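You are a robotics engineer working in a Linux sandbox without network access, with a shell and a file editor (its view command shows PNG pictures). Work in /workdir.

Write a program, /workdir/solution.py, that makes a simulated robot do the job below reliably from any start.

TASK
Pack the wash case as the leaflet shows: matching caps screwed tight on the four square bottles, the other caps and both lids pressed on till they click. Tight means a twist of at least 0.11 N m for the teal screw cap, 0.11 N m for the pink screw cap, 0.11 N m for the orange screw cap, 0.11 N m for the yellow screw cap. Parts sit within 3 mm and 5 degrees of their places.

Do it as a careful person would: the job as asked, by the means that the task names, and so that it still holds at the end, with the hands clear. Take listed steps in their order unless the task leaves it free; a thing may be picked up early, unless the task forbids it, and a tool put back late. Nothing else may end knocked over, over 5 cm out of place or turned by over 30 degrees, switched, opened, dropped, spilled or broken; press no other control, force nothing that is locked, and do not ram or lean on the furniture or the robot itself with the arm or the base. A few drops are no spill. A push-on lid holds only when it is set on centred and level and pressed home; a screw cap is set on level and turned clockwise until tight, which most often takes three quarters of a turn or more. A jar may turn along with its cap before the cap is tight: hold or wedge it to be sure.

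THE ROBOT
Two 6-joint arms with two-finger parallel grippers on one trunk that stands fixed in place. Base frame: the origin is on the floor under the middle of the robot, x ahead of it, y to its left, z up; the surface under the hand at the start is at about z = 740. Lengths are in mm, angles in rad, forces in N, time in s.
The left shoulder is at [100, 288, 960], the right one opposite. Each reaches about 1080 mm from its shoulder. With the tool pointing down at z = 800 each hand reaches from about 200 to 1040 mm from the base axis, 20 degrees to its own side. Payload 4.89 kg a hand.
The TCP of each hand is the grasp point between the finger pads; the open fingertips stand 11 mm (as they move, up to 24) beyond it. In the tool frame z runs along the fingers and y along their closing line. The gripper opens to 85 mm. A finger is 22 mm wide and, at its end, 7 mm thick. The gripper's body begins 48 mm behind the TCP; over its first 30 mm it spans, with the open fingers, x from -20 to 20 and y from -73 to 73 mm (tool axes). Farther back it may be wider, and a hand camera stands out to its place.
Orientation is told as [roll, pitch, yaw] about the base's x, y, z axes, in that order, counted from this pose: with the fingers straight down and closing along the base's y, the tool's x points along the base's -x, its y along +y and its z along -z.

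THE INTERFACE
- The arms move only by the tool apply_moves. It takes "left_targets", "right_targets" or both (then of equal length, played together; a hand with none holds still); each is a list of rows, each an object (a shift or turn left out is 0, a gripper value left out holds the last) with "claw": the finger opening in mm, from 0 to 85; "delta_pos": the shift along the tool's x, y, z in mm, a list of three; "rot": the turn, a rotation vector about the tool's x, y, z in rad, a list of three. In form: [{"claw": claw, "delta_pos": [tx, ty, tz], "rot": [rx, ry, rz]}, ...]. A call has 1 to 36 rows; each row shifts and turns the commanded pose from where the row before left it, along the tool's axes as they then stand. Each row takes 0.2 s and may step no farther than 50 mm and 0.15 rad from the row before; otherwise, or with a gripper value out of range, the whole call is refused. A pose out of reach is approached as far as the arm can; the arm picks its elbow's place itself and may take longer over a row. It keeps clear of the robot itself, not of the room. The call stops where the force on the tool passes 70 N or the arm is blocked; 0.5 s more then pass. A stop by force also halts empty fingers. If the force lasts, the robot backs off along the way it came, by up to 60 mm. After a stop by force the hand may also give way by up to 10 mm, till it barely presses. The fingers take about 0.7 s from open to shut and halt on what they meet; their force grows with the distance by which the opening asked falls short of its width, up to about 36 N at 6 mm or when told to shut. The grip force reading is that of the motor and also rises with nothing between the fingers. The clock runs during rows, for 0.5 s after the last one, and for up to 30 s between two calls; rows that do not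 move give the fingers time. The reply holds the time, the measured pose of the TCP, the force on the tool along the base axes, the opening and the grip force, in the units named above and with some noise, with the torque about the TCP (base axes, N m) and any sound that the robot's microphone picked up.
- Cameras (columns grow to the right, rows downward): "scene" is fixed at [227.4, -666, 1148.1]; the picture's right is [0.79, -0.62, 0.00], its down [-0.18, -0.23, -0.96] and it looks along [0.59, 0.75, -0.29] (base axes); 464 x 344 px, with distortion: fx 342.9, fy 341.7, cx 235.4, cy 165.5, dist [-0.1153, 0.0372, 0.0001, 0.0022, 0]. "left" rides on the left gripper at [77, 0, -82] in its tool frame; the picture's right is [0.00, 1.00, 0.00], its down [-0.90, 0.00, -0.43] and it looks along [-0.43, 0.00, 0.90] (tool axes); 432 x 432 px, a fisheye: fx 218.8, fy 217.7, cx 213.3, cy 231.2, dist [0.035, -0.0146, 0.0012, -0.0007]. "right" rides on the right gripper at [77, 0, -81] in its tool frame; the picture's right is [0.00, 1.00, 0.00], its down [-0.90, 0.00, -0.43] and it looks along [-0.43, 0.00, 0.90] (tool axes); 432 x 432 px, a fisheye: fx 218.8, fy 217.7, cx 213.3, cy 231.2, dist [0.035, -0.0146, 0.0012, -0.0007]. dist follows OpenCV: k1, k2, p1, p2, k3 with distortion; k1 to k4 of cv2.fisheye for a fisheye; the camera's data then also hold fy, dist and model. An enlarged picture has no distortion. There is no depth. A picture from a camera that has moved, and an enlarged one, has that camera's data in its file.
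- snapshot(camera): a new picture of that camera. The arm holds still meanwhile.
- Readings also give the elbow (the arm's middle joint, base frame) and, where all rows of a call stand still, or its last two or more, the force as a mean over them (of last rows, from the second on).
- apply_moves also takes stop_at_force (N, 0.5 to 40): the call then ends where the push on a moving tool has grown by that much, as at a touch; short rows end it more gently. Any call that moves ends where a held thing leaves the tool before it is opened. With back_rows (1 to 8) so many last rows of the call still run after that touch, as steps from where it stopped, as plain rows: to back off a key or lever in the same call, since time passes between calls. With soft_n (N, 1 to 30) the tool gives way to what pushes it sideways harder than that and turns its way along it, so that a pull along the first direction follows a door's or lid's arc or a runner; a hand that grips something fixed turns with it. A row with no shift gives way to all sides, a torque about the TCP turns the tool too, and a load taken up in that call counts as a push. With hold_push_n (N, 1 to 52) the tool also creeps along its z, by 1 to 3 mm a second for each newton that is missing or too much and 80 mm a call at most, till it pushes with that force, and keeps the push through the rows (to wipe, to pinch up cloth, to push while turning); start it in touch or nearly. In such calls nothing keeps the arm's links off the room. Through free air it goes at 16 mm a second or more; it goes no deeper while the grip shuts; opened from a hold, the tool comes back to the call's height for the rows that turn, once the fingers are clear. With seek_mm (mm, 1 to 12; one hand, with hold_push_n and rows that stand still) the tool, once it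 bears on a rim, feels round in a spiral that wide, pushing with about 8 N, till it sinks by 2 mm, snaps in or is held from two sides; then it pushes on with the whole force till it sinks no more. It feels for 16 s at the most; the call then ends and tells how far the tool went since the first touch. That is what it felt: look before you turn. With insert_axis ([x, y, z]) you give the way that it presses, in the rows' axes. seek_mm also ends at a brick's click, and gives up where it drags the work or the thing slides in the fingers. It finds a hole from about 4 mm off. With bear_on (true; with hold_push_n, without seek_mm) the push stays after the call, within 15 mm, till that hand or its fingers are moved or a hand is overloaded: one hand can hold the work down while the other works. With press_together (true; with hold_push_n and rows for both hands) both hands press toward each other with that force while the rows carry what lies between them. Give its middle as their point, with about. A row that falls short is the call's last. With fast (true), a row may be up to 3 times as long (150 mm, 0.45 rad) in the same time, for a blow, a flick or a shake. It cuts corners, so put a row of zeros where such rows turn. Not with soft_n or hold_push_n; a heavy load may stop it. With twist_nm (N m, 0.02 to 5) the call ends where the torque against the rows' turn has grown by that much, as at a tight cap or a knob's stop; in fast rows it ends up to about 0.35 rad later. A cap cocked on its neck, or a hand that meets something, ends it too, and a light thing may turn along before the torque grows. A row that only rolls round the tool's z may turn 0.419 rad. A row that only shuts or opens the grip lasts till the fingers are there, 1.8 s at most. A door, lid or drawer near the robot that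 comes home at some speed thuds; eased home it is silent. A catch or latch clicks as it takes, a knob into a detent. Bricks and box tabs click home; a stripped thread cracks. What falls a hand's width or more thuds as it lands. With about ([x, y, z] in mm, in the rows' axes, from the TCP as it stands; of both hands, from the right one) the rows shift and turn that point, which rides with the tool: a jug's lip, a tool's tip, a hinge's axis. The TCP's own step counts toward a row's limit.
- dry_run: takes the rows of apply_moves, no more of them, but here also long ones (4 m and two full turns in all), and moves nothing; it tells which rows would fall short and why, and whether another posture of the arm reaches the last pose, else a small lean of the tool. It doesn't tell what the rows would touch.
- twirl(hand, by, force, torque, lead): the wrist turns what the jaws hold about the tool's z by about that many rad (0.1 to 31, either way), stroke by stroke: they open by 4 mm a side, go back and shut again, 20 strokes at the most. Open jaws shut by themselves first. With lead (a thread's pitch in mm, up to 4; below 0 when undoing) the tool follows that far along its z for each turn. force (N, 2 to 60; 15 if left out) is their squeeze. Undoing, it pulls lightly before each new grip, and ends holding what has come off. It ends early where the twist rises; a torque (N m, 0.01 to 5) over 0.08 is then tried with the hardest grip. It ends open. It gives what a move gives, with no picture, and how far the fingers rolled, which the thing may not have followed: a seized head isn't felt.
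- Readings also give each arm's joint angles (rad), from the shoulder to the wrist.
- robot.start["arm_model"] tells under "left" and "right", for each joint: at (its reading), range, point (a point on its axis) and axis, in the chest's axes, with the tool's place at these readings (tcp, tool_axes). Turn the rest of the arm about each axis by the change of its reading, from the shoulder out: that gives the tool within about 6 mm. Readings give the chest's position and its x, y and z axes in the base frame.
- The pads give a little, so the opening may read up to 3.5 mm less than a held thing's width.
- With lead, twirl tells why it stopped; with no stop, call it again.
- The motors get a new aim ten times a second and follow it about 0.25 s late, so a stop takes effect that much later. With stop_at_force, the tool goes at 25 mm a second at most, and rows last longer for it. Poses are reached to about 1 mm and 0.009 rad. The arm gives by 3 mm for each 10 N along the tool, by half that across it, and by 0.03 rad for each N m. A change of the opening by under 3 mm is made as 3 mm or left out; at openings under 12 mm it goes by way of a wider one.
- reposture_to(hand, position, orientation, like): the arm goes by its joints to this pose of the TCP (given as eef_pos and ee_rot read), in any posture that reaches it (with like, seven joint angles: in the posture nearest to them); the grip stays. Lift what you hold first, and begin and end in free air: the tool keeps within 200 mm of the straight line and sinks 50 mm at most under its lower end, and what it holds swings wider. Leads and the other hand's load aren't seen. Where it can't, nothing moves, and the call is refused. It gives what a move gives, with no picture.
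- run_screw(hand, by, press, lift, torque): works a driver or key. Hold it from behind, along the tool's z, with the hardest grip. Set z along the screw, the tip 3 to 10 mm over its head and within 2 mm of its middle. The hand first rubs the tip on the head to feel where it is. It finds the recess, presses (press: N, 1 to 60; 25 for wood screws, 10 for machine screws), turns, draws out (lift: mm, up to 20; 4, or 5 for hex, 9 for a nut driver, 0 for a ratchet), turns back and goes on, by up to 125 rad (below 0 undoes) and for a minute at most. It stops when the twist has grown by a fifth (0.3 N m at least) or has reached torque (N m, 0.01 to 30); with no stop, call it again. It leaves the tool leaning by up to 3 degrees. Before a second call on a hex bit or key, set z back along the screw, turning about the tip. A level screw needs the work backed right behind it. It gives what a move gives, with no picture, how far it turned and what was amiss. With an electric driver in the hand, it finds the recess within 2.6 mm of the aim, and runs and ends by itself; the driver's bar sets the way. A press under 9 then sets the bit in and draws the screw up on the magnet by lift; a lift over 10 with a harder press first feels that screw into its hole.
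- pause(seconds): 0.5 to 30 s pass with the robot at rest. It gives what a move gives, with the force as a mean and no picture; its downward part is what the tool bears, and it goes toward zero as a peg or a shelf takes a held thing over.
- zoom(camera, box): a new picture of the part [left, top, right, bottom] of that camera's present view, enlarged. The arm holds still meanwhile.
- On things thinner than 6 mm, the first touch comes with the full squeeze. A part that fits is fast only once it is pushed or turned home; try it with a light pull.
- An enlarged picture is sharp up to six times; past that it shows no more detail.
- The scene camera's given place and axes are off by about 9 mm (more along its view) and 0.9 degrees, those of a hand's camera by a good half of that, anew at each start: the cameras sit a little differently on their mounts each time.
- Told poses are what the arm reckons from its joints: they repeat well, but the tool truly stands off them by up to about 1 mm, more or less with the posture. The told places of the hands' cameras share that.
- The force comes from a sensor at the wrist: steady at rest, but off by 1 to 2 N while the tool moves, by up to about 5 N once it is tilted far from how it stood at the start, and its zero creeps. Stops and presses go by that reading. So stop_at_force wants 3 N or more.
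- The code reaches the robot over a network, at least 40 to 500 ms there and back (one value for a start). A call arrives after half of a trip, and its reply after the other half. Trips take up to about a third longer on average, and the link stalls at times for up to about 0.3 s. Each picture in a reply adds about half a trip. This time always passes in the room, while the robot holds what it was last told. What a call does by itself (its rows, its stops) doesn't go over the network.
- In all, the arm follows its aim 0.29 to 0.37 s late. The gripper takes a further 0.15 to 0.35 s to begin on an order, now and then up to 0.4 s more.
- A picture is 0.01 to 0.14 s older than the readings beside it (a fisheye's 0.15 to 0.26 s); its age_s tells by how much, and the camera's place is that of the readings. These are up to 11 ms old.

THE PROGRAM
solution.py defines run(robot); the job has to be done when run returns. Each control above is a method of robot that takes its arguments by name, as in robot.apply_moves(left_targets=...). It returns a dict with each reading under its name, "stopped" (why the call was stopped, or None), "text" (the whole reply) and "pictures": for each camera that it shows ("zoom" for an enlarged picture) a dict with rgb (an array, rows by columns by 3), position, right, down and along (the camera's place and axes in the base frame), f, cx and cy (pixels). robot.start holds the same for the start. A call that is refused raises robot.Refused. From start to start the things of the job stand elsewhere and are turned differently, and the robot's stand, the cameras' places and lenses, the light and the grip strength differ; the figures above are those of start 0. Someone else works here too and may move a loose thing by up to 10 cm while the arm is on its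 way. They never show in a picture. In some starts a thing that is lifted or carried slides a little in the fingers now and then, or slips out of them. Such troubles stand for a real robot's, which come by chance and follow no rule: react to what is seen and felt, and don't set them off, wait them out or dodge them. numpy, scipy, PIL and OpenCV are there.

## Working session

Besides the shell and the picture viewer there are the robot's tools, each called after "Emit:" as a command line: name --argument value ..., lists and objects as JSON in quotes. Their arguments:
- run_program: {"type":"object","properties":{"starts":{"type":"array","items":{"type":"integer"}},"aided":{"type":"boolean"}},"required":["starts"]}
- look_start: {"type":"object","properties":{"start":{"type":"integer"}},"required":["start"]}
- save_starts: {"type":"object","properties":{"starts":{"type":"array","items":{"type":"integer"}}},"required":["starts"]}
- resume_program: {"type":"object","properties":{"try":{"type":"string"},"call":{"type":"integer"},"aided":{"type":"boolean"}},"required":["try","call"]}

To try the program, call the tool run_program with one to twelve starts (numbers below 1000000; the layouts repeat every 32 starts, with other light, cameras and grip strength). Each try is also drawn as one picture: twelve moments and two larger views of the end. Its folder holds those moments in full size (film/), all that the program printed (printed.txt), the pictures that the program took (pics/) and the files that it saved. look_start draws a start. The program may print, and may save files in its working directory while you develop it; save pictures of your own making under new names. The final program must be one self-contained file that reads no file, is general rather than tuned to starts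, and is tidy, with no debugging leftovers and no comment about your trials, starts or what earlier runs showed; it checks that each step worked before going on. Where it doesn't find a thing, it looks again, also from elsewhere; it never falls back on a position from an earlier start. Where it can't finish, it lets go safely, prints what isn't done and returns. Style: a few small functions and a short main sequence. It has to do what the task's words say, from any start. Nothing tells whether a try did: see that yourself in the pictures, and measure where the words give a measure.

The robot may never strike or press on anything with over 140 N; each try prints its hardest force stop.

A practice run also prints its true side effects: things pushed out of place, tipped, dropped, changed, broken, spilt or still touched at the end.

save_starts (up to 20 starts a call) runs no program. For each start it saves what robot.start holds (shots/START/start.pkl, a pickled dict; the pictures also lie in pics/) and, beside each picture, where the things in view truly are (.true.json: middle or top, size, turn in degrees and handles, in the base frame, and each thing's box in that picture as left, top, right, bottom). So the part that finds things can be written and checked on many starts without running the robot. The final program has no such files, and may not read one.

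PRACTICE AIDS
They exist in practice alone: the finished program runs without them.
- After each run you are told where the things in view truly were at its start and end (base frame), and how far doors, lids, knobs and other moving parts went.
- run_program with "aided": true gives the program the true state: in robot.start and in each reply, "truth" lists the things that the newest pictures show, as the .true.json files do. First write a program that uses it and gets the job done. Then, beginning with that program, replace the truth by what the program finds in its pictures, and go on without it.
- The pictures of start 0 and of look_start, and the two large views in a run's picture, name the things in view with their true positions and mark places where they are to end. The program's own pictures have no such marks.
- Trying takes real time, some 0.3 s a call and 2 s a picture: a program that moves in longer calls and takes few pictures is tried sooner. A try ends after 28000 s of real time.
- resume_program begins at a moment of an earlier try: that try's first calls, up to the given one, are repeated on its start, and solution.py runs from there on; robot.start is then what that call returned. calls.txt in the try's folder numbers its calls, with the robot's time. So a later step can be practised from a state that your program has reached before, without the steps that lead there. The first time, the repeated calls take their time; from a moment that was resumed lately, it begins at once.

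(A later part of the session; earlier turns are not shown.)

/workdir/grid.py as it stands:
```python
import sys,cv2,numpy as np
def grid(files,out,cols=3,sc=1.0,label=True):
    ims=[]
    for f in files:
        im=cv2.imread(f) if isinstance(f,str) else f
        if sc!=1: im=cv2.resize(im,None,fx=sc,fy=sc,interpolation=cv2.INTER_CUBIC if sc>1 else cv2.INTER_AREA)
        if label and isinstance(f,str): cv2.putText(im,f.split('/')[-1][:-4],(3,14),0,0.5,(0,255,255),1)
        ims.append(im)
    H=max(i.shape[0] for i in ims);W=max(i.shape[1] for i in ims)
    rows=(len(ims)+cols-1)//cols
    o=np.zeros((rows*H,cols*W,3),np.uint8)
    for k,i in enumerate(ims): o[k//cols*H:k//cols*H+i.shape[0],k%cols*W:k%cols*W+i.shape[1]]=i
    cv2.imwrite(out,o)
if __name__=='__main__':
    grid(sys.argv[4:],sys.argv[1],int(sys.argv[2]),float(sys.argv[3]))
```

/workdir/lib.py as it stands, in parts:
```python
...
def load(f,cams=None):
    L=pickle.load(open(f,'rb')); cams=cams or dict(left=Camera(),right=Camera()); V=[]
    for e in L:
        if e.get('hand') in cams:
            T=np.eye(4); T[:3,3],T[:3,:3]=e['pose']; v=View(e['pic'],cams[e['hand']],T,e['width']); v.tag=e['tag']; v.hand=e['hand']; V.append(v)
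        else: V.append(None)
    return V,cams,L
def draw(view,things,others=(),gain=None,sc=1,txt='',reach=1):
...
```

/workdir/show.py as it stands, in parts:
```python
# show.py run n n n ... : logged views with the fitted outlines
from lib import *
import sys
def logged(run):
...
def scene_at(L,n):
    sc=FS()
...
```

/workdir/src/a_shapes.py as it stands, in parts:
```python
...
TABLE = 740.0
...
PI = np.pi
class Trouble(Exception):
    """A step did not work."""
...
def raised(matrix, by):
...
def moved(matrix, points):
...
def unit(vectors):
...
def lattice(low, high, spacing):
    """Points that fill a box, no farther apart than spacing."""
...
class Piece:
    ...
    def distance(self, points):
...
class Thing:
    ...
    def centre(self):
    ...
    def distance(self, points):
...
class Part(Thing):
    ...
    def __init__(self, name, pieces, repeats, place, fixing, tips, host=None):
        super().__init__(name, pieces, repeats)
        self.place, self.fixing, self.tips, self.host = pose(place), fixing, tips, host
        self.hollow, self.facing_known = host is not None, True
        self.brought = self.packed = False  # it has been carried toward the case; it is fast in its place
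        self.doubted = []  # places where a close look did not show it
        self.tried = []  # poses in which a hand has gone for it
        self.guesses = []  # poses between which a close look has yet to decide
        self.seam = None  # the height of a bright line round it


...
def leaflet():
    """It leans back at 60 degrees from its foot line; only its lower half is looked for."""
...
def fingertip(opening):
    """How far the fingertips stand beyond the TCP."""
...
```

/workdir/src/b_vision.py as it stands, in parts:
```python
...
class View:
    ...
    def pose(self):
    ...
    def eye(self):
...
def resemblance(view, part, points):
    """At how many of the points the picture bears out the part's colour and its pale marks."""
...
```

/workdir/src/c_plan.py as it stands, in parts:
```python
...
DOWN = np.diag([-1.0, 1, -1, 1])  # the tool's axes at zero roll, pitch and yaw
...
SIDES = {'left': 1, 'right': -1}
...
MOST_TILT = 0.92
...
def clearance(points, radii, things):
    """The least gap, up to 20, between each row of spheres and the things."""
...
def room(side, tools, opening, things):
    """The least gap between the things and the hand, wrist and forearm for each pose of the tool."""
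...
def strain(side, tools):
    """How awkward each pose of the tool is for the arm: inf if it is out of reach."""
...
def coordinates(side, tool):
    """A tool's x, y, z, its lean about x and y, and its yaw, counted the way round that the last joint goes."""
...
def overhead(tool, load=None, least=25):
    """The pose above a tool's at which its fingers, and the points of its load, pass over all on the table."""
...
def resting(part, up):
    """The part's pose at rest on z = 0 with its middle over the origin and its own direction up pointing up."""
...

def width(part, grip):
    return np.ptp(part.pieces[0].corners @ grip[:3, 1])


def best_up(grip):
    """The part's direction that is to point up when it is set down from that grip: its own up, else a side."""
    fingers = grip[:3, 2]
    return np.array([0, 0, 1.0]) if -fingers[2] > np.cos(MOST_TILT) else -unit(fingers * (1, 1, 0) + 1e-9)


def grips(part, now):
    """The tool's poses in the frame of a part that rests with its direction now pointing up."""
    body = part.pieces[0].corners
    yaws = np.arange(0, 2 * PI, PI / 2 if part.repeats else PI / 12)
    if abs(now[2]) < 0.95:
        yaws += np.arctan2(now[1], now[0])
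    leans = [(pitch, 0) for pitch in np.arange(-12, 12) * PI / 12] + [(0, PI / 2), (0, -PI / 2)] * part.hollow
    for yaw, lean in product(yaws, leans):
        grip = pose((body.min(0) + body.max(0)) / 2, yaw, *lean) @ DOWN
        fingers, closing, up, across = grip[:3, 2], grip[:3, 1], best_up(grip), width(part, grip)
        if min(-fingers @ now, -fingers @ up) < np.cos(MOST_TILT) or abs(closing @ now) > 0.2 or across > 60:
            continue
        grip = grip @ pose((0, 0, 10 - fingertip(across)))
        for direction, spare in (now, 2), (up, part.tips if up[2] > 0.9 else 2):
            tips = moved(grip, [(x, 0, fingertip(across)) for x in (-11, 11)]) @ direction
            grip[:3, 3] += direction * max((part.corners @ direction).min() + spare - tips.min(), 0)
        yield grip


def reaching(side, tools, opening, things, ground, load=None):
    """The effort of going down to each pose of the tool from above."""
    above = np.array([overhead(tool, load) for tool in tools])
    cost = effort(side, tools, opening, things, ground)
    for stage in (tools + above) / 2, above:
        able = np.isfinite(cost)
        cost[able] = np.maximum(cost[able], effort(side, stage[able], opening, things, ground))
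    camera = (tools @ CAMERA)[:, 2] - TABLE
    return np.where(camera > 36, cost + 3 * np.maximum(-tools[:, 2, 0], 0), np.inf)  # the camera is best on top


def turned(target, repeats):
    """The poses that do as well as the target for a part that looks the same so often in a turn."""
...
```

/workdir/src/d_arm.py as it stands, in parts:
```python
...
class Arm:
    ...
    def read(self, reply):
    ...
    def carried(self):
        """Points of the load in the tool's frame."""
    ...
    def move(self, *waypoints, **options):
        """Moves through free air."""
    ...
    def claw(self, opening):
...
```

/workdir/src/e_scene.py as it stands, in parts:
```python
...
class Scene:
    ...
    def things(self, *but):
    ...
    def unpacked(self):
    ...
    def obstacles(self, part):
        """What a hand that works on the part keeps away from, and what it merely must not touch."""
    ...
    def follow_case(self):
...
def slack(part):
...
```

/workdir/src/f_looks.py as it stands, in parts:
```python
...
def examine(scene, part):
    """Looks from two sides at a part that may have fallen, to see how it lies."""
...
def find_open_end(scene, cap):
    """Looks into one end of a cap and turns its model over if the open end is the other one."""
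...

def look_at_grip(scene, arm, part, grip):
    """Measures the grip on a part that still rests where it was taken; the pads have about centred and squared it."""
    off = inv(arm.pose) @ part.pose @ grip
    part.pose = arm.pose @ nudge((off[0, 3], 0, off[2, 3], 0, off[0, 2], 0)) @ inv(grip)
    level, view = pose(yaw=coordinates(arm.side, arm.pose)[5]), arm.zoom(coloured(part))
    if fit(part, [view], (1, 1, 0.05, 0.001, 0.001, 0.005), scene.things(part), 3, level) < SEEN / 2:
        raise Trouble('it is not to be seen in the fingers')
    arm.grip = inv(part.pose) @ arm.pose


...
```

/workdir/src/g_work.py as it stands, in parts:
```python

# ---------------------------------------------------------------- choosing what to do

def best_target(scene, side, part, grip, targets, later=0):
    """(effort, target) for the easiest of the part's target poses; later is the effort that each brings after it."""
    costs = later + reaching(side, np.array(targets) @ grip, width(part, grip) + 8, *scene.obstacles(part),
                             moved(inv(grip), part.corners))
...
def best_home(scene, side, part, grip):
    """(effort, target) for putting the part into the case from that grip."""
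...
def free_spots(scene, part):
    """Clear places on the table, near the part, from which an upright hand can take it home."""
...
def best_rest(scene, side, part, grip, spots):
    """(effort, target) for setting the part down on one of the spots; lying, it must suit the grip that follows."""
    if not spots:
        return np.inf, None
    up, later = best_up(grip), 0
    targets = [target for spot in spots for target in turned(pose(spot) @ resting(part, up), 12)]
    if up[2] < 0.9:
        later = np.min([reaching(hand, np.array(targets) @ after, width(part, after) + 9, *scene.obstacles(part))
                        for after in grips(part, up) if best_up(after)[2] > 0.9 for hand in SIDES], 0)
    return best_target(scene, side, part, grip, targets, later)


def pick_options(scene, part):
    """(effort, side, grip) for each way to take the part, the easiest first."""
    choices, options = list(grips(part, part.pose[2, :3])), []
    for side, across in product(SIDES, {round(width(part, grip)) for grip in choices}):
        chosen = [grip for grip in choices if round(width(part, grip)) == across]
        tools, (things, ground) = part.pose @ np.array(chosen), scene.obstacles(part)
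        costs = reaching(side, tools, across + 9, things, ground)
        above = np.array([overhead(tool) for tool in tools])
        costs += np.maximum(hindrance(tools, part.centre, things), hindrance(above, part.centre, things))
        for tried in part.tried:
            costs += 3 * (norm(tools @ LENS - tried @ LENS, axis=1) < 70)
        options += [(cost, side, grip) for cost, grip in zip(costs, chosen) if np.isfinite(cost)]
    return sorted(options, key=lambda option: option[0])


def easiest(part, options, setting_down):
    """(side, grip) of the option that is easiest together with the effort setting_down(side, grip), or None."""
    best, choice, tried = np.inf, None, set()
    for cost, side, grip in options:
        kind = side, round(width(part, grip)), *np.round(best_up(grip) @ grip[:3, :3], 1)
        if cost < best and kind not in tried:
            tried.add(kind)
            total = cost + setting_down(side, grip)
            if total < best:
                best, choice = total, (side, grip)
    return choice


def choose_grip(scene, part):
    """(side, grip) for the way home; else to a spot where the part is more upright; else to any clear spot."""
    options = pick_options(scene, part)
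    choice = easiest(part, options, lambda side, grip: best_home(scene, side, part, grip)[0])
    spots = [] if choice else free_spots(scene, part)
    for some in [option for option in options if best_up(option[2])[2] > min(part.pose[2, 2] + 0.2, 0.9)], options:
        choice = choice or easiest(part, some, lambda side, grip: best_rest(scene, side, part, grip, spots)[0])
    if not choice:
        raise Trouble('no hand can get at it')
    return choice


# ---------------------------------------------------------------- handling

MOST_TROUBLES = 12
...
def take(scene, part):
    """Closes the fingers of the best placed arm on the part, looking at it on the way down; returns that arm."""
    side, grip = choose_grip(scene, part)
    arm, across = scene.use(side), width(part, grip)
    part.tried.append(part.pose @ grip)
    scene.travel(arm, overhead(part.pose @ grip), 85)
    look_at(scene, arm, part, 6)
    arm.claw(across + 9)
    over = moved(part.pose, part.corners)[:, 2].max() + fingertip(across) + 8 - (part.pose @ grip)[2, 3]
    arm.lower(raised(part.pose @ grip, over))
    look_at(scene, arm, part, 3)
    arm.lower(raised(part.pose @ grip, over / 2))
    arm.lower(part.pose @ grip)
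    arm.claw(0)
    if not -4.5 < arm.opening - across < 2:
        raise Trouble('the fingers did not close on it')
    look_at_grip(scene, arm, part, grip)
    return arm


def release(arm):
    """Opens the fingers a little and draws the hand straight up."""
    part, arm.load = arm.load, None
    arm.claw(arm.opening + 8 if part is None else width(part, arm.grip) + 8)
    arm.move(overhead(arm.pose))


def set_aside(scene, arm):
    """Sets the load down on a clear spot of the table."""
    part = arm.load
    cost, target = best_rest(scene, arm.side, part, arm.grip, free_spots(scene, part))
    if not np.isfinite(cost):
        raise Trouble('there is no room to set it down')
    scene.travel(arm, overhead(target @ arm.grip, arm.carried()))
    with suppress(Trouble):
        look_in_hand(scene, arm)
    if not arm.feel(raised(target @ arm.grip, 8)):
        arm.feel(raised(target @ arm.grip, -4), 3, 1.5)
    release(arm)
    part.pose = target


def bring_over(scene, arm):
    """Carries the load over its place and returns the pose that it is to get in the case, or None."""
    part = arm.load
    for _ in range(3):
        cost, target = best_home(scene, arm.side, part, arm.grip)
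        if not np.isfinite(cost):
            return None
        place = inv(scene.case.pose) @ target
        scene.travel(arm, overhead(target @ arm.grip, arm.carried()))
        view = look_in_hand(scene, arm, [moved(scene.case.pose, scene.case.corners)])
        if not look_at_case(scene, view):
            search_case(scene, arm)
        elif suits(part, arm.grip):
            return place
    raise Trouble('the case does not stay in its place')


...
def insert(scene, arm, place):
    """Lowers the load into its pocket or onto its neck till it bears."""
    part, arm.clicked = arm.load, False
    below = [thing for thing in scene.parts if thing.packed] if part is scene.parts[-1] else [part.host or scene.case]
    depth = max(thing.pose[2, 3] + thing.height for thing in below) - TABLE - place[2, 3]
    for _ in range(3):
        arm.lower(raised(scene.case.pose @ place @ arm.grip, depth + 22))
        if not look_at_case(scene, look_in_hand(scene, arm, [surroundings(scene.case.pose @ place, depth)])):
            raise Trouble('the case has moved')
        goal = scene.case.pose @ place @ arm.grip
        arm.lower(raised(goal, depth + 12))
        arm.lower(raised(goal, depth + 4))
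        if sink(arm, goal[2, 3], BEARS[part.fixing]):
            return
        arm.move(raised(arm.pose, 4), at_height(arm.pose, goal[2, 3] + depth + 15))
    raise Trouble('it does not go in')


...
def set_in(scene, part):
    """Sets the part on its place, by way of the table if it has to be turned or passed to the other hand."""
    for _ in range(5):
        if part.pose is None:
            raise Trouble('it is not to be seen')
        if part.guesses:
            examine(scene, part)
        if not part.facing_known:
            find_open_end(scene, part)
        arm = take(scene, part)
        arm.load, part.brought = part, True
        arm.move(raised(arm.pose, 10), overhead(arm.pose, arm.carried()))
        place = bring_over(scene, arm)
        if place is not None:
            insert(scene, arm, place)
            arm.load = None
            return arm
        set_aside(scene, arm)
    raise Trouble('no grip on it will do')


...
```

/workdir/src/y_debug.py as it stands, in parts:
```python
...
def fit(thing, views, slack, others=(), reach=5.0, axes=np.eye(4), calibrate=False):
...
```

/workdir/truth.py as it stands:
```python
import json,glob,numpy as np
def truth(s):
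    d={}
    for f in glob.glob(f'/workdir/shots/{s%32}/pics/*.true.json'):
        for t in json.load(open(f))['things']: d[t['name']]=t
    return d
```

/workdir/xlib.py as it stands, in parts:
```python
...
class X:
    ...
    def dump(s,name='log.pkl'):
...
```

```bash
cd /workdir && cat > t32.py <<'E'
# why is there no grip? run, log index of the examine picture, part
from show import *
def scene_after(run,n,name):
    L=pickle.load(open(f'runs/{run}/log.pkl','rb')); sc,T=scene_at(L,n); p=T[name]
    p.pose=[f for f in L[n]['fits'] if f[1]==name][-1][3]
    for q in sc.parts: q.packed=q.pose is not None and norm(q.pose[:3,3]-(sc.case.pose@q.place)[:3,3])<3
    return sc,p
CASES=[('023_start119',301,'lip balm'),('023_start121',131,'pink screw cap'),('023_start121',230,'spray bottle'),('023_start123',76,'lotion bottle'),('023_start128',242,'spray bottle'),('023_start129',202,'toothbrush')]
if __name__=='__main__':
  for run,n,name in CASES:
    sc,p=scene_after(run,n,name)
    print('==',run,name,p.centre.round(),'axis',p.pose[:3,2].round(2),'wall',sc.wall.pose[1,3],'leaflet',sc.leaflet.pose[:2,3],'options',[(round(c,1),s) for c,s,g in pick_options(sc,p)][:5],'spots',len(free_spots(sc,p)))
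    G=np.array(list(grips(p,p.pose[2,:3]))); tools=p.pose@G
    for side in SIDES:
      st=strain(side,tools)
      for t,g,s in zip(tools,G,st):
        if np.isfinite(s) and coordinates(side,t)[5]>-9:
            gaps={th.name[:9]:round(float(room(side,t[None],width(p,g)+9,[th])[0])) for th in sc.things(p)+[sc.table]}
            print('  ',side[0],'f',t[:3,2].round(1),'yaw %.1f'%coordinates(side,t)[5],{k:v for k,v in gaps.items() if v<3})
E
python3 t32.py | cut -c1-170
```

```text
== 023_start119 lip balm [926. 148. 749.] axis [-0.01  1.    0.  ] wall 684.0 leaflet [932.  60.] options [] spots 10
   l f [ 0.  -0.7 -0.7] yaw -1.6 {'leaflet': -1, 'table': 2}
   l f [ 0.  -0.5 -0.9] yaw -1.6 {'leaflet': -1, 'table': 2}
   l f [ 0.  -0.3 -1. ] yaw -1.6 {'leaflet': -1}
   l f [-0.  0. -1.] yaw -1.6 {'leaflet': -1}
   l f [-0.  0. -1.] yaw 1.6 {'leaflet': -1}
   l f [ 0.  -0.3 -1. ] yaw 1.6 {'leaflet': -1}
   l f [ 0.  -0.5 -0.9] yaw 1.6 {'leaflet': -1, 'table': 2}
   l f [ 0.  -0.7 -0.7] yaw 1.6 {'leaflet': -1, 'table': 2}
== 023_start121 pink screw cap [812. 403. 753.] axis [-0.97  0.25 -0.  ] wall 583.0 leaflet [ 988. -108.] options [] spots 10
   l f [ 0.7 -0.2 -0.7] yaw -0.3 {'wall': -47}
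   l f [ 0.5 -0.1 -0.9] yaw -0.3 {'wall': -33}
   l f [ 0.3 -0.1 -1. ] yaw -0.3 {'wall': -20}
   l f [ 0. -0. -1.] yaw -0.3 {'wall': -7}
   l f [-0.3  0.1 -1. ] yaw -0.3 {'toothbrus': 1}
   l f [-0.5  0.1 -0.9] yaw -0.3 {'toothbrus': -3}
   l f [ 0.2  0.7 -0.7] yaw 1.3 {'toothbrus': -5, 'table': 2}
   l f [ 0.1  0.5 -0.9] yaw 1.3 {'toothbrus': -6, 'table': 2}
   l f [ 0.1  0.3 -1. ] yaw 1.3 {'toothbrus': -3}
   l f [ 0. -0. -1.] yaw 1.3 {'wall': -7, 'toothbrus': 0}
   l f [-0.1 -0.3 -1. ] yaw 1.3 {'wall': -64}
   l f [-0.1 -0.5 -0.9] yaw 1.3 {'wall': -117, 'table': 2}
   l f [-0.2 -0.7 -0.7] yaw 1.3 {'wall': -166, 'table': 2}
   l f [-0.5  0.1 -0.9] yaw 2.9 {'toothbrus': -3}
   l f [-0.3  0.1 -1. ] yaw 2.9 {'toothbrus': 1}
   l f [ 0. -0. -1.] yaw 2.9 {'wall': -7}
   l f [ 0.3 -0.1 -1. ] yaw 2.9 {'wall': -20}
   l f [ 0.5 -0.1 -0.9] yaw 2.9 {'wall': -33}
   l f [ 0.7 -0.2 -0.7] yaw 2.9 {'wall': -47}
   l f [ 0.2  0.7 -0.7] yaw -1.8 {'toothbrus': -5, 'table': 2}
   l f [ 0.1  0.5 -0.9] yaw -1.8 {'toothbrus': -6, 'table': 2}
   l f [ 0.1  0.3 -1. ] yaw -1.8 {'toothbrus': -3}
   l f [ 0. -0. -1.] yaw -1.8 {'wall': -7, 'toothbrus': 0}
   l f [-0.1 -0.3 -1. ] yaw -1.8 {'wall': -64}
   l f [-0.1 -0.5 -0.9] yaw -1.8 {'wall': -117, 'table': 2}
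   l f [-0.2 -0.7 -0.7] yaw -1.8 {'wall': -166, 'table': 2}
== 023_start121 spray bottle [920. -43. 754.] axis [ 0.7  -0.71  0.  ] wall 583.0 leaflet [ 988. -108.] options [] spots 10
   l f [ 0.2 -0.2 -1. ] yaw 2.3 {'white pot': -3}
   l f [ 0.3 -0.4 -0.9] yaw 2.3 {'white pot': -1}
   l f [ 0.5 -0.5 -0.7] yaw 2.3 {'shampoo b': -6, 'condition': -6, 'pink scre': -3, 'white pot': -2}
   l f [ 0.5 -0.5 -0.7] yaw -0.8 {'wash case': -10, 'shampoo b': -18, 'condition': -6, 'pink scre': -3, 'white pot': -2}
   l f [ 0.3 -0.4 -0.9] yaw -0.8 {'shampoo b': -8, 'condition': -3, 'teal scre': 1, 'white pot': -1}
   l f [ 0.2 -0.2 -1. ] yaw -0.8 {'white pot': -3}
   r f [ 0.2 -0.2 -1. ] yaw 2.3 {'white pot': -3}
   r f [ 0.3 -0.4 -0.9] yaw 2.3 {'white pot': -1}
   r f [ 0.5 -0.5 -0.7] yaw 2.3 {'shampoo b': -6, 'condition': -6, 'pink scre': -3, 'toothbrus': -9, 'white pot': -2}
   r f [ 0.5 -0.5 -0.7] yaw -0.8 {'wash case': -10, 'shampoo b': -18, 'condition': -6, 'pink scre': -3, 'toothbrus': -9, 'white pot': -2}
   r f [ 0.3 -0.4 -0.9] yaw -0.8 {'shampoo b': -8, 'condition': -3, 'teal scre': 1, 'white pot': -1}
   r f [ 0.2 -0.2 -1. ] yaw -0.8 {'white pot': -3}
== 023_start123 lotion bottle [893.  87. 757.] axis [ 0.38 -0.92  0.  ] wall 582.0 leaflet [980. -16.] options [] spots 10
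   l f [ 0. -0. -1.] yaw 2.0 {'wash case': 1, 'shampoo b': 0}
   l f [ 0.1 -0.2 -1. ] yaw 2.0 {'wash case': 0, 'shampoo b': -3}
   l f [ 0.2 -0.5 -0.9] yaw 2.0 {'wash case': 0, 'shampoo b': -6}
   l f [ 0.3 -0.7 -0.7] yaw 2.0 {'wash case': -3, 'shampoo b': -2, 'spray bot': 0}
   l f [ 0.3 -0.7 -0.7] yaw -1.2 {'wash case': -3, 'shampoo b': -2, 'spray bot': 0}
   l f [ 0.2 -0.5 -0.9] yaw -1.2 {'wash case': 0, 'shampoo b': -6}
   l f [ 0.1 -0.2 -1. ] yaw -1.2 {'wash case': 0, 'shampoo b': -3}
   l f [ 0. -0. -1.] yaw -1.2 {'wash case': 1, 'shampoo b': 0}
== 023_start128 spray bottle [911. 525. 754.] axis [ 0.98  0.22 -0.  ] wall 633.0 leaflet [988.  64.] options [] spots 10
   l f [ 0.7  0.2 -0.7] yaw 0.2 {'wall': -32}
   l f [ 0.5  0.1 -0.9] yaw 0.2 {'wall': -40}
   l f [ 0.3  0.1 -1. ] yaw 0.2 {'wall': -51}
   l f [-0. -0. -1.] yaw 0.2 {'wall': -64}
== 023_start129 toothbrush [865. 247. 751.] axis [-1.    0.08 -0.  ] wall 583.0 leaflet [980. -84.] options [] spots 10
   l f [ 0.7 -0.1 -0.7] yaw -0.1 {'spray bot': -2, 'green tub': -9}
   l f [ 0.5 -0.  -0.9] yaw -0.1 {'green tub': -2}
   l f [ 0.3 -0.  -1. ] yaw -0.1 {'green tub': -2}
   l f [ 0. -0. -1.] yaw -0.1 {'green tub': -2}
   l f [-0.3  0.  -1. ] yaw -0.1 {'green tub': -4}
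```

```bash
cd /workdir && cat > t33.py <<'E'
# synthetic drops on real scenes: does the planner find a way home?
from show import *
import lib
def chain(sc,p):
    txt=''
    try:
        for k in range(5):
            side,grip,*spare=choose_grip(sc,p); c,t=best_home(sc,side,p,grip); txt+='%s%d'%(side[0],round(np.degrees(np.arccos(min(1,-(p.pose@grip)[2,2])))))+('(%d)'%spare[0] if spare and spare[0]<9 else '')
            if np.isfinite(c): return txt
            c,p.pose=best_rest(sc,side,p,grip,free_spots(sc,p)); txt+='>'
        return txt+'LOOP'
    except Trouble as e: return txt+'FAIL'
def scenes():
    if not glob.glob('scenes.pkl'):
        out={}
        for f in sorted(glob.glob('runs/01[78]*/log.pkl')+glob.glob('runs/02[23]*/log.pkl')):
            L=pickle.load(open(f,'rb')); n=next((n for n,e in enumerate(L) if 'bottle' in e['tag']),None)
            if n and len(L[n]['things'])==21: out[int(f.split('start')[1].split('/')[0])%32]=[dict(things=L[n]['things'])]
        pickle.dump(out,open('scenes.pkl','wb'))
    return pickle.load(open('scenes.pkl','rb'))
def dropped(s,k):
    rng=np.random.default_rng(s*100+k); sc,T=scene_at(scenes()[s],0)
    for q in sc.parts[:k]: q.packed=True
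    sc.follow_case(); p=sc.parts[k]; c=p.centre*(1,1,0)+(0,0,TABLE)
    ups=[(1,0,0)]*4+[(1,1,0)]*(p.repeats==4)+[(0,1,0)]*2*(p.repeats==2)+[(0,0,-1)]*3*p.hollow+[(0,0,-1)]*(p.name in('cream pot','soap case'))
    rest=pose(yaw=rng.uniform(-PI,PI))@resting(p,ups[rng.integers(len(ups))]); a=rng.uniform(-PI,PI); way=rng.uniform(20,110)
    pts=np.vstack([lattice(*(lambda v:(v.min(0),v.max(0)))(q.corners),4) for q in p.pieces]); p.pose=np.eye(4); pts=pts[p.distance(pts)<0.3]
    last=None
    for d in np.arange(0,way,2):
        P=pose(c+d*np.array([np.cos(a),np.sin(a),0]))@rest
        if clearance(moved(P,pts)[None],0,sc.things(p,sc.clutter))[0]>0.5: last=P
        elif last is not None:
            last=pose(-rng.uniform(0,12)*np.array([np.cos(a),np.sin(a),0]))@last if d>14 else last
            break
    p.pose=last; return sc,p
if __name__=='__main__':
    n=f=0; t0=time.time()
    for s in sorted(scenes())[int(sys.argv[1])::2]:
        for k in range(16):
            if (s+k)%int(sys.argv[2]) or (len(sys.argv)>3 and '%d:%d'%(s,k) not in sys.argv[3:]): continue
            sc,p=dropped(s,k)
            if p.pose is None: continue
            c,ax=p.centre.round(),p.pose[:3,2].round(1); t=chain(sc,p); n+=1
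            if 'FAIL' in t or 'LOOP' in t: f+=1
            print('%d:%d'%(s,k),p.name,t,c,ax,'wall',sc.wall.pose[1,3],'leaflet',sc.leaflet.pose[0,3],flush=True)
    print('TOTAL',f,'of',n,'%.0fs'%(time.time()-t0))
E
export OMP_NUM_THREADS=1 OPENBLAS_NUM_THREADS=1; python3 -c "
from t33 import *; print(sorted(scenes()))"; (python3 t33.py 0 2 > v/d0.txt & python3 t33.py 1 2 > v/d1.txt; wait); grep -hE 'FAIL|LOOP|TOTAL' v/d0.txt v/d1.txt
```

```text
[0, 1, 5, 6, 7, 8, 9, 10, 11, 12, 13, 14, 15, 16, 17, 18, 19, 20, 21, 22, 23, 24, 25, 26, 27, 28, 29, 30, 31]
0:8 toothbrush FAIL [959. 277. 751.] [-0.5  0.9  0. ] wall 633.0 leaflet 988.0
0:10 spray bottle FAIL [788. 533. 754.] [ 1.  -0.3  0. ] wall 633.0 leaflet 988.0
0:14 white pot lid FAIL [964.  -8. 747.] [ 0. -0. -1.] wall 633.0 leaflet 988.0
5:9 cream pot FAIL [951. 545. 759.] [-0.7  0.7  0. ] wall 635.0 leaflet 984.0
7:15 purple spray cap FAIL [ 672. -148.  753.] [-0.  0. -1.] wall 583.0 leaflet 880.0
9:1 conditioner bottle FAIL [752. 148. 757.] [-0.2 -1.   0. ] wall 582.0 leaflet 884.0
9:3 lotion bottle FAIL [592. 306. 762.] [-0.  1.  0.] wall 582.0 leaflet 884.0
15:3 lotion bottle FAIL [656. 109. 757.] [ 0.9 -0.5  0. ] wall 575.0 leaflet 1008.0
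17:7 yellow screw cap FAIL [ 746. -241.  753.] [ 0.7 -0.8  0. ] wall 572.0 leaflet 932.0
19:5 pink screw cap FAIL [708. 335. 749.] [-0.  0. -1.] wall 582.0 leaflet 884.0
19:11 soap case FAIL [484.  43. 753.] [0.9 0.4 0. ] wall 582.0 leaflet 884.0
23:1 conditioner bottle FAIL [641. -13. 757.] [-0.1 -1.   0. ] wall 684.0 leaflet 932.0
23:3 lotion bottle FAIL [864. 279. 757.] [-1.   0.3  0. ] wall 684.0 leaflet 932.0
23:15 purple spray cap FAIL [776. -62. 753.] [ 0.  0. -1.] wall 684.0 leaflet 932.0
25:1 conditioner bottle FAIL [921. 131. 757.] [-1.   0.2  0. ] wall 583.0 leaflet 988.0
25:9 cream pot FAIL [1105.  349.  759.] [-0.9  0.4  0. ] wall 583.0 leaflet 988.0
31:7 yellow screw cap FAIL [598. 295. 753.] [-0.9  0.5  0. ] wall 642.0 leaflet 828.0
TOTAL 17 of 120 201s
1:1 conditioner bottle FAIL [784. 438. 757.] [ 0.9 -0.3  0. ] wall 583.0 leaflet 984.0
1:3 lotion bottle FAIL [841.  66. 757.] [-0.4  0.9  0. ] wall 583.0 leaflet 984.0
1:9 cream pot FAIL [916.  35. 759.] [-1.  -0.3  0. ] wall 583.0 leaflet 984.0
1:11 soap case FAIL [1076.  356.  761.] [-0.8  0.6  0. ] wall 583.0 leaflet 984.0
1:15 purple spray cap FAIL [971. -81. 754.] [-0.3 -1.   0. ] wall 583.0 leaflet 984.0
8:0 shampoo bottle FAIL [818. 263. 757.] [-0.5  0.8  0. ] wall 687.0 leaflet 976.0
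10:14 white pot lid FAIL [756.  89. 760.] [-0.9  0.4  0. ] wall 584.0 leaflet 884.0
12:2 shower gel bottle FAIL [660. 309. 757.] [1.  0.3 0. ] wall 582.0 leaflet 992.0
12:6 orange screw cap FAIL [807. 227. 753.] [0.5 0.9 0. ] wall 582.0 leaflet 992.0
12:10 spray bottle FAIL [1088.  333.  754.] [-0.5  0.9  0. ] wall 582.0 leaflet 992.0
14:2 shower gel bottle FAIL [666. 320. 757.] [-1.   0.3  0. ] wall 583.0 leaflet 884.0
18:4 teal screw cap FAIL [ 935. -185.  749.] [ 0.  0. -1.] wall 632.0 leaflet 984.0
18:6 orange screw cap FAIL [860.  53. 749.] [ 0.  0. -1.] wall 632.0 leaflet 984.0
18:8 toothbrush FAIL [900. 347. 751.] [ 0.2 -1.   0. ] wall 632.0 leaflet 984.0
18:12 lip balm FAIL [958. 403. 749.] [ 0.5 -0.9  0. ] wall 632.0 leaflet 984.0
20:4 teal screw cap FAIL [773. -34. 753.] [-0.6 -0.8  0. ] wall 629.0 leaflet 884.0
20:6 orange screw cap FAIL [ 859. -292.  749.] [ 0. -0. -1.] wall 629.0 leaflet 884.0
22:14 white pot lid FAIL [851.  -2. 747.] [-0.  0. -1.] wall 632.0 leaflet 984.0
28:8 toothbrush FAIL [939. 186. 751.] [0.2 1.  0. ] wall 627.0 leaflet 992.0
28:12 lip balm FAIL [908.  82. 749.] [ 1. -0.  0.] wall 627.0 leaflet 992.0
30:14 white pot lid FAIL [678.  85. 760.] [-0.8 -0.6  0. ] wall 633.0 leaflet 984.0
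TOTAL 21 of 111 135s
```

```bash
cd /workdir && python3 - <<'E'
def sub(f,a,b,n=1):
    s=open(f).read(); assert s.count(a)>=1,(f,a); assert n!=1 or s.count(a)==1,(f,a,s.count(a)); open(f,'w').write(s.replace(a,b))
C='src/c_plan.py'
s=open(C).read()
a=s.index('def width('); b=s.index('def reaching(')
s=s[:a]+'''def width(part, grip):
    return np.ptp(part.solid @ grip[:3, 1])


def best_up(grip):
    """The part's direction that is to point up when it is set down from that grip: its top, a side or its foot."""
    fingers, least = grip[:3, 2], np.cos(MOST_TILT)
    if -fingers[2] > least or norm(fingers[:2]) < least:
        return np.array([0, 0, -np.sign(fingers[2])])
    return -unit(fingers * (1, 1, 0))


def grips(part, now, cramped=False):
    """The tool's poses in the frame of a part that rests with its direction now pointing up.

    A lying part in a cramped place may also be gripped off its middle, by its ends or with the hand leaning sideways.
    """
    body, lying = part.pieces[0].corners, abs(now[2]) < 0.95
    yaws = np.arange(0, 2 * PI, PI / 2 if part.repeats else PI / 12) + lying * np.arctan2(now[1], now[0])
    middles = (body.min(0) + body.max(0)) / 2 + np.outer((0, -0.3, 0.3)[:1 + 2 * (lying and cramped)], (0, 0, np.ptp(body[:, 2])))
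    ways = list(product(middles, np.arange(-12, 12) * PI / 12, [0]))
    if part.hollow or cramped:
        ways += product([part.middle], [0], (-PI / 2, PI / 2))
    for yaw, (middle, pitch, roll) in product(yaws, ways):
        grip = pose(middle, yaw, pitch, roll) @ DOWN
        fingers, closing, up, across = grip[:3, 2], grip[:3, 1], best_up(grip), width(part, grip)
        if -fingers @ now < np.cos(MOST_TILT) or abs(closing @ now) > (0.3 if cramped else 0.2) or across > 65:
            continue
        grip = grip @ pose((0, 0, 10 - fingertip(across)))
        for direction, spare in (now, 2), (up, part.tips if up[2] > 0.9 else 2):
            tips = moved(grip, lattice((-11, -across / 2 - 10, 0), (11, across / 2 + 10, 0), 99) + (0, 0, fingertip(across)))
            square = direction - closing * (closing @ direction)
            grip[:3, 3] += square * max((part.corners @ direction).min() + spare - (tips @ direction).min(), 0) / (square @ direction)
        yield grip


'''+s[b:]
open(C,'w').write(s)
sub('src/a_shapes.py','''        self.seam = None  #''','''        self.solid = np.vstack([piece.corners for piece in pieces if piece.colour])  # what the fingers close on
        self.seam = None  #''')
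G='src/g_work.py'
sub(G,"for after in grips(part, up) if best_up(after)[2] > 0.9 for hand in SIDES], 0)","for after in grips(part, up) if best_up(after)[2] > up[2] + 0.5 for hand in SIDES], 0)")
sub(G,'''def pick_options(scene, part):
    """(effort, side, grip) for each way to take the part, the easiest first."""
    choices, options = list(grips(part, part.pose[2, :3])), []''','''def pick_options(scene, part, spare):
    """(effort, side, grip) for each way to take the part with so much spare between the fingers, the easiest first."""
    choices, options = list(grips(part, part.pose[2, :3], spare < SPARES[0])), []''')
sub(G,"costs = reaching(side, tools, across + 9, things, ground)","costs = reaching(side, tools, across + spare, things, ground)")
s=open(G).read()
a=s.index('def choose_grip('); b=s.index('# ---------------------------------------------------------------- handling')
s=s[:a]+'''def choose_grip(scene, part):
    """(side, grip, spare) for the way home; else to a spot where the part is more upright; else to any clear spot."""
    for spare in SPARES:
        options = pick_options(scene, part, spare)
        choice = easiest(part, options, lambda side, grip: best_home(scene, side, part, grip)[0])
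        spots = [] if choice else free_spots(scene, part)
        for some in [option for option in options if best_up(option[2])[2] > min(part.pose[2, 2] + 0.2, 0.9)], options:
            choice = choice or easiest(part, some, lambda side, grip: best_rest(scene, side, part, grip, spots)[0])
        if choice:
            return *choice, spare
    raise Trouble('no hand can get at it')


'''+s[b:]
s=s.replace('''# ---------------------------------------------------------------- choosing what to do
''','''# ---------------------------------------------------------------- choosing what to do

SPARES = 9, 4, -4  # how much wider than a part the fingers are reckoned; with the last they brush a neighbour aside

''')
s=s.replace("side, grip = choose_grip(scene, part)","side, grip, spare = choose_grip(scene, part)").replace("arm.claw(across + 9)","arm.claw(across + max(spare, 5))")
open(G,'w').write(s)
E
export OMP_NUM_THREADS=1 OPENBLAS_NUM_THREADS=1; F=$(grep -hE 'FAIL|LOOP' v/d0.txt v/d1.txt | cut -d' ' -f1); echo $F > v/fails.txt; (python3 t33.py 0 2 $F > v/e0.txt & python3 t33.py 1 2 $F > v/e1.txt; wait); cat v/e0.txt v/e1.txt
```

```text
0:8 toothbrush l21(4)>l45 [959. 277. 751.] [-0.5  0.9  0. ] wall 633.0 leaflet 988.0
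0:10 spray bottle l33(4)>l45 [788. 533. 754.] [ 1.  -0.3  0. ] wall 633.0 leaflet 988.0
0:14 white pot lid r30>r45>r45>l0 [964.  -8. 747.] [ 0. -0. -1.] wall 633.0 leaflet 988.0
5:9 cream pot l45(4)>l45 [951. 545. 759.] [-0.7  0.7  0. ] wall 635.0 leaflet 984.0
7:15 purple spray cap r0>r45>l45>l0 [ 672. -148.  753.] [-0.  0. -1.] wall 583.0 leaflet 880.0
9:1 conditioner bottle l0(-4)>r45 [752. 148. 757.] [-0.2 -1.   0. ] wall 582.0 leaflet 884.0
9:3 lotion bottle l0(4)>r45 [592. 306. 762.] [-0.  1.  0.] wall 582.0 leaflet 884.0
15:3 lotion bottle l0(4)>l45 [656. 109. 757.] [ 0.9 -0.5  0. ] wall 575.0 leaflet 1008.0
17:7 yellow screw cap FAIL [ 746. -241.  753.] [ 0.7 -0.8  0. ] wall 572.0 leaflet 932.0
19:5 pink screw cap l0>l0>l0>l0>l0>LOOP [708. 335. 749.] [-0.  0. -1.] wall 582.0 leaflet 884.0
19:11 soap case l0(4)>l45>r0 [484.  43. 753.] [0.9 0.4 0. ] wall 582.0 leaflet 884.0
23:1 conditioner bottle FAIL [641. -13. 757.] [-0.1 -1.   0. ] wall 684.0 leaflet 932.0
23:3 lotion bottle FAIL [864. 279. 757.] [-1.   0.3  0. ] wall 684.0 leaflet 932.0
23:15 purple spray cap r0>l45>l45>l0 [776. -62. 753.] [ 0.  0. -1.] wall 684.0 leaflet 932.0
25:1 conditioner bottle FAIL [921. 131. 757.] [-1.   0.2  0. ] wall 583.0 leaflet 988.0
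25:9 cream pot FAIL [1105.  349.  759.] [-0.9  0.4  0. ] wall 583.0 leaflet 988.0
31:7 yellow screw cap l47(4)>l0 [598. 295. 753.] [-0.9  0.5  0. ] wall 642.0 leaflet 828.0
TOTAL 6 of 17 203s
1:1 conditioner bottle l30(4)>l45 [784. 438. 757.] [ 0.9 -0.3  0. ] wall 583.0 leaflet 984.0
1:3 lotion bottle l0(4)>r45 [841.  66. 757.] [-0.4  0.9  0. ] wall 583.0 leaflet 984.0
1:9 cream pot l15(4)>l45 [916.  35. 759.] [-1.  -0.3  0. ] wall 583.0 leaflet 984.0
1:11 soap case FAIL [1076.  356.  761.] [-0.8  0.6  0. ] wall 583.0 leaflet 984.0
1:15 purple spray cap r33(4)>r45>r0 [971. -81. 754.] [-0.3 -1.   0. ] wall 583.0 leaflet 984.0
8:0 shampoo bottle l0(4)>r45 [818. 263. 757.] [-0.5  0.8  0. ] wall 687.0 leaflet 976.0
10:14 white pot lid l15(4)>l45>l0 [756.  89. 760.] [-0.9  0.4  0. ] wall 584.0 leaflet 884.0
12:2 shower gel bottle FAIL [660. 309. 757.] [1.  0.3 0. ] wall 582.0 leaflet 992.0
12:6 orange screw cap l33(4)>l45>r0 [807. 227. 753.] [0.5 0.9 0. ] wall 582.0 leaflet 992.0
12:10 spray bottle FAIL [1088.  333.  754.] [-0.5  0.9  0. ] wall 582.0 leaflet 992.0
14:2 shower gel bottle l15(4)>r45 [666. 320. 757.] [-1.   0.3  0. ] wall 583.0 leaflet 884.0
18:4 teal screw cap FAIL [ 935. -185.  749.] [ 0.  0. -1.] wall 632.0 leaflet 984.0
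18:6 orange screw cap l0>l45>l45>l0 [860.  53. 749.] [ 0.  0. -1.] wall 632.0 leaflet 984.0
18:8 toothbrush l47(4) [900. 347. 751.] [ 0.2 -1.   0. ] wall 632.0 leaflet 984.0
18:12 lip balm l15(4)>l45 [958. 403. 749.] [ 0.5 -0.9  0. ] wall 632.0 leaflet 984.0
20:4 teal screw cap r15(-4)>l45>l0 [773. -34. 753.] [-0.6 -0.8  0. ] wall 629.0 leaflet 884.0
20:6 orange screw cap FAIL [ 859. -292.  749.] [ 0. -0. -1.] wall 629.0 leaflet 884.0
22:14 white pot lid l0>l45>l45>l0 [851.  -2. 747.] [-0.  0. -1.] wall 632.0 leaflet 984.0
28:8 toothbrush FAIL [939. 186. 751.] [0.2 1.  0. ] wall 627.0 leaflet 992.0
28:12 lip balm l15(4)>l45 [908.  82. 749.] [ 1. -0.  0.] wall 627.0 leaflet 992.0
30:14 white pot lid r47(4)>l0 [678.  85. 760.] [-0.8 -0.6  0. ] wall 633.0 leaflet 984.0
TOTAL 6 of 21 64s/workdir/src/g_work.py:17: RuntimeWarning: invalid value encountered in arccos
  lean = np.arccos(min(-grip[2, 2], 1))
```

```bash
cd /workdir && python3 - <<'E'
def sub(f,a,b,n=1):
    s=open(f).read(); assert s.count(a)>=1,(f,a); assert n!=1 or s.count(a)==1,(f,a,s.count(a)); open(f,'w').write(s.replace(a,b))
sub('src/g_work.py',"lean = np.arccos(min(-grip[2, 2], 1))","lean = np.arccos(np.clip(-grip[2, 2], -1, 1))")
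E
cat > t34.py <<'E'
from t33 import *
sc,p=dropped(19,5)
side,grip,sp=choose_grip(sc,p); spots=free_spots(sc,p); print(np.array(spots)[:,:2].tolist()); c,p.pose=best_rest(sc,side,p,grip,spots); print(c,p.centre)
opts=pick_options(sc,p,9); spots=free_spots(sc,p)
print([(round(c,1),s,best_up(g).round(1).tolist(),(p.pose@g)[:3,2].round(1).tolist()) for c,s,g in opts if best_up(g)[2]>-.5])
for c,s,g in opts:
    if best_up(g)[2]>-.5:
        T=[t for spot in spots for t in turned(pose(spot)@resting(p,best_up(g)),12)]
        a=reaching(s,np.array(T)@g,width(p,g)+8,*sc.obstacles(p),moved(inv(g),p.corners)); up=best_up(g)
        b=np.min([reaching(hand, np.array(T) @ after, width(p, after) + 9, *sc.obstacles(p)) for after in grips(p, up) if best_up(after)[2] > up[2]+.5 for hand in SIDES], 0)
        print(s,np.isfinite(a).sum(),np.isfinite(b).sum(),np.isfinite(a+b).sum(), g[:3,3]); break
print([(q.name,q.centre[:2].round().tolist()) for q in sc.unpacked()],sc.case.centre)
E
python3 t34.py
```

```text
[[780.0, 380.0], [570.0, 350.0], [570.0, 380.0], [540.0, 350.0], [540.0, 320.0], [540.0, 380.0], [510.0, 320.0], [510.0, 290.0], [510.0, 350.0], [510.0, 380.0]]
3.2293353506205604 [510.  380.  748.9]
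[(np.float64(3.2), 'left', [1.0, -0.0, -0.0], [-0.6, 0.4, -0.7]), (np.float64(3.3), 'left', [0.7, 0.7, -0.0], [-0.2, 0.7, -0.7]), (np.float64(3.4), 'left', [0.5, 0.9, -0.0], [0.0, 0.7, -0.7]), (np.float64(3.5), 'left', [0.3, 1.0, -0.0], [0.2, 0.7, -0.7]), (np.float64(3.5), 'left', [0.0, 1.0, -0.0], [0.4, 0.6, -0.7]), (np.float64(3.9), 'left', [1.0, 0.3, -0.0], [-0.5, 0.5, -0.7]), (np.float64(5.2), 'left', [0.9, 0.5, -0.0], [-0.4, 0.6, -0.7]), (np.float64(5.5), 'left', [0.0, 1.0, -0.0], [0.4, 0.6, -0.7]), (np.float64(5.6), 'left', [0.3, 1.0, -0.0], [0.2, 0.7, -0.7]), (np.float64(5.6), 'left', [0.5, 0.9, -0.0], [0.0, 0.7, -0.7]), (np.float64(5.7), 'left', [0.7, 0.7, -0.0], [-0.2, 0.7, -0.7]), (np.float64(5.8), 'left', [1.0, -0.0, -0.0], [-0.6, 0.4, -0.7]), (np.float64(6.9), 'left', [0.9, -0.5, -0.0], [-0.7, -0.0, -0.7]), (np.float64(6.9), 'left', [1.0, -0.3, -0.0], [-0.7, 0.2, -0.7])]
left 32 35 0 [14.162 -0.    -9.162]
[('pink screw cap', [510.0, 380.0]), ('orange screw cap', [770.0, -124.0]), ('yellow screw cap', [818.0, 261.0]), ('toothbrush', [681.0, 341.0]), ('cream pot', [739.0, 199.0]), ('spray bottle', [901.0, 278.0]), ('soap case', [440.0, 114.0]), ('lip balm', [602.0, 248.0]), ('green tube cap', [512.0, 10.0]), ('white pot lid', [807.0, 172.0]), ('purple spray cap', [851.0, -7.0]), ('clear lid', [611.0, -326.0])] [626.532 -56.321 753.919]
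```

```bash
cd /workdir && python3 - <<'E'
def sub(f,a,b,n=1):
    s=open(f).read(); assert s.count(a)>=1,(f,a); assert n!=1 or s.count(a)==1,(f,a,s.count(a)); open(f,'w').write(s.replace(a,b))
G='src/g_work.py'
sub(G,'''    """(effort, target) for setting the part down on one of the spots; lying, it must suit the grip that follows."""''',
'''    """(effort, target) for setting the part down on one of the spots, if possible so that it suits the next grip."""''')
sub(G,"    return best_target(scene, side, part, grip, targets, later)","    return best_target(scene, side, part, grip, targets, np.minimum(later, 25))")
sub(G,'''def release(arm):''','''def pick_up(scene, part):
    """Lifts the part clear of all else and returns the arm that carries it."""
    arm = take(scene, part)
    arm.load = part
    arm.move(raised(arm.pose, 10), overhead(arm.pose, arm.carried()))
    return arm


def release(arm):''')
sub(G,'''def bring_over(scene, arm):''','''def make_room(scene, part):
    """Sets aside the nearest loose part that keeps the hands from this one."""
    loose = [other for other in scene.unpacked() if other is not part and other.pose is not None]
    for other in sorted(loose, key=lambda other: other.distance(part.centre))[:3]:
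        place, other.pose = other.pose, None
        in_the_way, other.pose = within_reach(scene, part), place
        if in_the_way and within_reach(scene, other):
            make_sure(scene, other)
            set_aside(scene, pick_up(scene, other))
            return


def bring_over(scene, arm):''')
sub(G,'''def easiest(''','''def within_reach(scene, part):
    return any(pick_options(scene, part, spare) for spare in SPARES)


def easiest(''')
sub(G,'''    for _ in range(5):
        if part.pose is None:
            raise Trouble('it is not to be seen')
        if part.guesses:
            examine(scene, part)
        if not part.facing_known:
            find_open_end(scene, part)
        arm = take(scene, part)
        arm.load, part.brought = part, True
        arm.move(raised(arm.pose, 10), overhead(arm.pose, arm.carried()))
        place = bring_over(scene, arm)
''','''    make_sure(scene, part)
    if not within_reach(scene, part):
        make_room(scene, part)
    for _ in range(6):
        arm = pick_up(scene, part)
        place = bring_over(scene, arm)
''')
sub(G,'''    part, arm.clicked = arm.load, False
''','''    part = arm.load
    part.brought, arm.clicked = True, False
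''')
sub('src/f_looks.py','''def look_at_grip(''','''def make_sure(scene, part):
    """Settles what the survey has left open about how a part lies."""
    if part.pose is None:
        raise Trouble('it is not to be seen')
    if part.guesses:
        examine(scene, part)
    if not part.facing_known:
        find_open_end(scene, part)


def look_at_grip(''')
E
cat > t35.py <<'E'
# examine pictures: all guesses with their scores.  t35.py run n [n...]
from show import *
def exam(run,n,cache={}):
    if run not in cache: cache.clear(); cache[run]=logged(run)
    V,cams,L=cache[run]; name,G,ns,P=L[n]['guesses']; sc,T=scene_at(L,n); p=T[name]; p.pose=P; p.guesses=G
    return sc,p,[V[k] for k in ns],L[n].get('truth',{}).get(name)
if __name__=='__main__':
  ims=[]
  for a in sys.argv[1:]:
    if '_' in a: run=a; continue
    sc,p,views,tr=exam(run,int(a)); pts=p.centre+lattice((-70,-70,0),(70,70,0),1.5); print(run,a,tr); best=-1
    for p.pose in p.guesses:
        q=fit(p,views,slack(p),sc.things(p),6); print('   q %.2f col %5d'%(q,sum(resemblance(v,p,pts) for v in views)),p.centre.round(),p.pose[:3,2].round(1))
        if q>best: best,B=q,p.pose
    p.pose=B; ims+=[draw(v,[p],sc.things(p),sc=.7,txt='%s %.2f'%(a,best)) for v in views]
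  grid(ims,'v/a.png',4)
E
python3 t35.py 023_start114 177 023_start119 153 188 023_start123 201 023_start128 187 023_start129 253
```

```text
023_start114 177 {'name': 'cream pot', 'centre': [724.0, 199.0, 762.0], 'size': [38.0, 38.0, 44.0], 'yaw': 99.0, 'tilt': 0, 'foot_top_z': [740.0, 784.0]}
   q 0.40 col  1037 [724. 198. 762.] [-0. -0.  1.]
   q 0.25 col  1656 [724. 199. 762.] [-0. -0. -1.]
   q 0.10 col  1264 [725. 193. 759.] [ 0.2 -1.   0. ]
   q 0.08 col  1078 [726. 199. 759.] [-1.  -0.1 -0. ]
   q 0.10 col  1456 [727. 203. 759.] [ 1.   0.3 -0. ]
   q 0.10 col  1098 [721. 196. 759.] [-0.4  0.9 -0. ]
023_start119 153 {'name': 'cream pot', 'centre': [614.0, 465.0, 762.0], 'size': [38.0, 38.0, 44.0], 'yaw': -39.0, 'tilt': 0, 'foot_top_z': [740.0, 784.0]}
   q 0.39 col  1054 [613. 466. 762.] [-0. -0.  1.]
   q 0.30 col  1652 [610. 468. 762.] [-0. -0. -1.]
   q 0.21 col  1529 [616. 464. 759.] [ 0.9 -0.5 -0. ]
   q 0.07 col  1341 [619. 467. 759.] [ 0.2 -1.   0. ]
   q 0.07 col  1195 [612. 462. 759.] [-1.  0.  0.]
   q 0.08 col  1427 [614. 465. 759.] [ 0.3  1.  -0. ]
023_start119 188 {'name': 'cream pot', 'centre': [623.0, 411.0, 759.0], 'size': [38.0, 38.0, 44.0], 'yaw': 9.0, 'tilt': 90, 'foot_top_z': [732.0, 786.0]}
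   q 0.42 col  1339 [622. 412. 759.] [ 0.1 -1.   0. ]
   q 0.29 col  1283 [622. 414. 759.] [-0.1  1.  -0. ]
   q 0.08 col  1305 [614. 413. 762.] [ 0.  0. -1.]
   q 0.05 col  1219 [617. 412. 759.] [1. 0. 0.]
   q 0.08 col   914 [629. 419. 759.] [-1.   0.2 -0. ]
   q 0.06 col   554 [613. 414. 762.] [-0.  0.  1.]
023_start123 201 {'name': 'cream pot', 'centre': [731.0, 309.0, 762.0], 'size': [38.0, 38.0, 44.0], 'yaw': 129.0, 'tilt': 0, 'foot_top_z': [740.0, 784.0]}
   q 0.30 col  1178 [733. 311. 762.] [-0.  0.  1.]
   q 0.28 col  1810 [730. 309. 762.] [-0.  0. -1.]
   q 0.08 col  1522 [725. 308. 759.] [ 0.1  1.  -0. ]
   q 0.09 col  1285 [724. 312. 759.] [-0. -1. -0.]
   q 0.10 col  1129 [732. 310. 759.] [-1.   0.1 -0. ]
   q 0.06 col  1561 [735. 314. 759.] [1.  0.2 0. ]
023_start128 187 {'name': 'cream pot', 'centre': [846.0, 303.0, 762.0], 'size': [38.0, 38.0, 44.0], 'yaw': -93.0, 'tilt': 0, 'foot_top_z': [740.0, 784.0]}
   q 0.39 col  1366 [847. 304. 762.] [-0. -0.  1.]
   q 0.25 col  2011 [845. 302. 762.] [ 0.  0. -1.]
   q 0.09 col  1205 [848. 307. 759.] [-1.  -0.1 -0. ]
   q 0.13 col  1603 [852. 312. 759.] [0.9 0.3 0. ]
   q 0.13 col  1338 [841. 304. 759.] [-0.4 -0.9 -0. ]
   q 0.14 col  1496 [843. 300. 759.] [-0.5  0.9 -0. ]
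023_start129 253 {'name': 'cream pot', 'centre': [846.0, -31.0, 759.0], 'size': [38.0, 38.0, 44.0], 'yaw': -81.0, 'tilt': 90, 'foot_top_z': [734.0, 784.0]}
   q 0.38 col  1769 [845. -30. 759.] [ 1.   0.2 -0. ]
   q 0.24 col  1560 [843. -30. 759.] [-1.  -0.1 -0. ]
   q 0.24 col  1562 [843. -30. 759.] [-1.  -0.1 -0. ]
   q 0.10 col  1598 [839. -31. 762.] [ 0.  0. -1.]
   q 0.07 col  1386 [839. -38. 759.] [ 0.1 -1.   0. ]
   q 0.05 col   912 [843. -38. 762.] [-0.  0.  1.]
```

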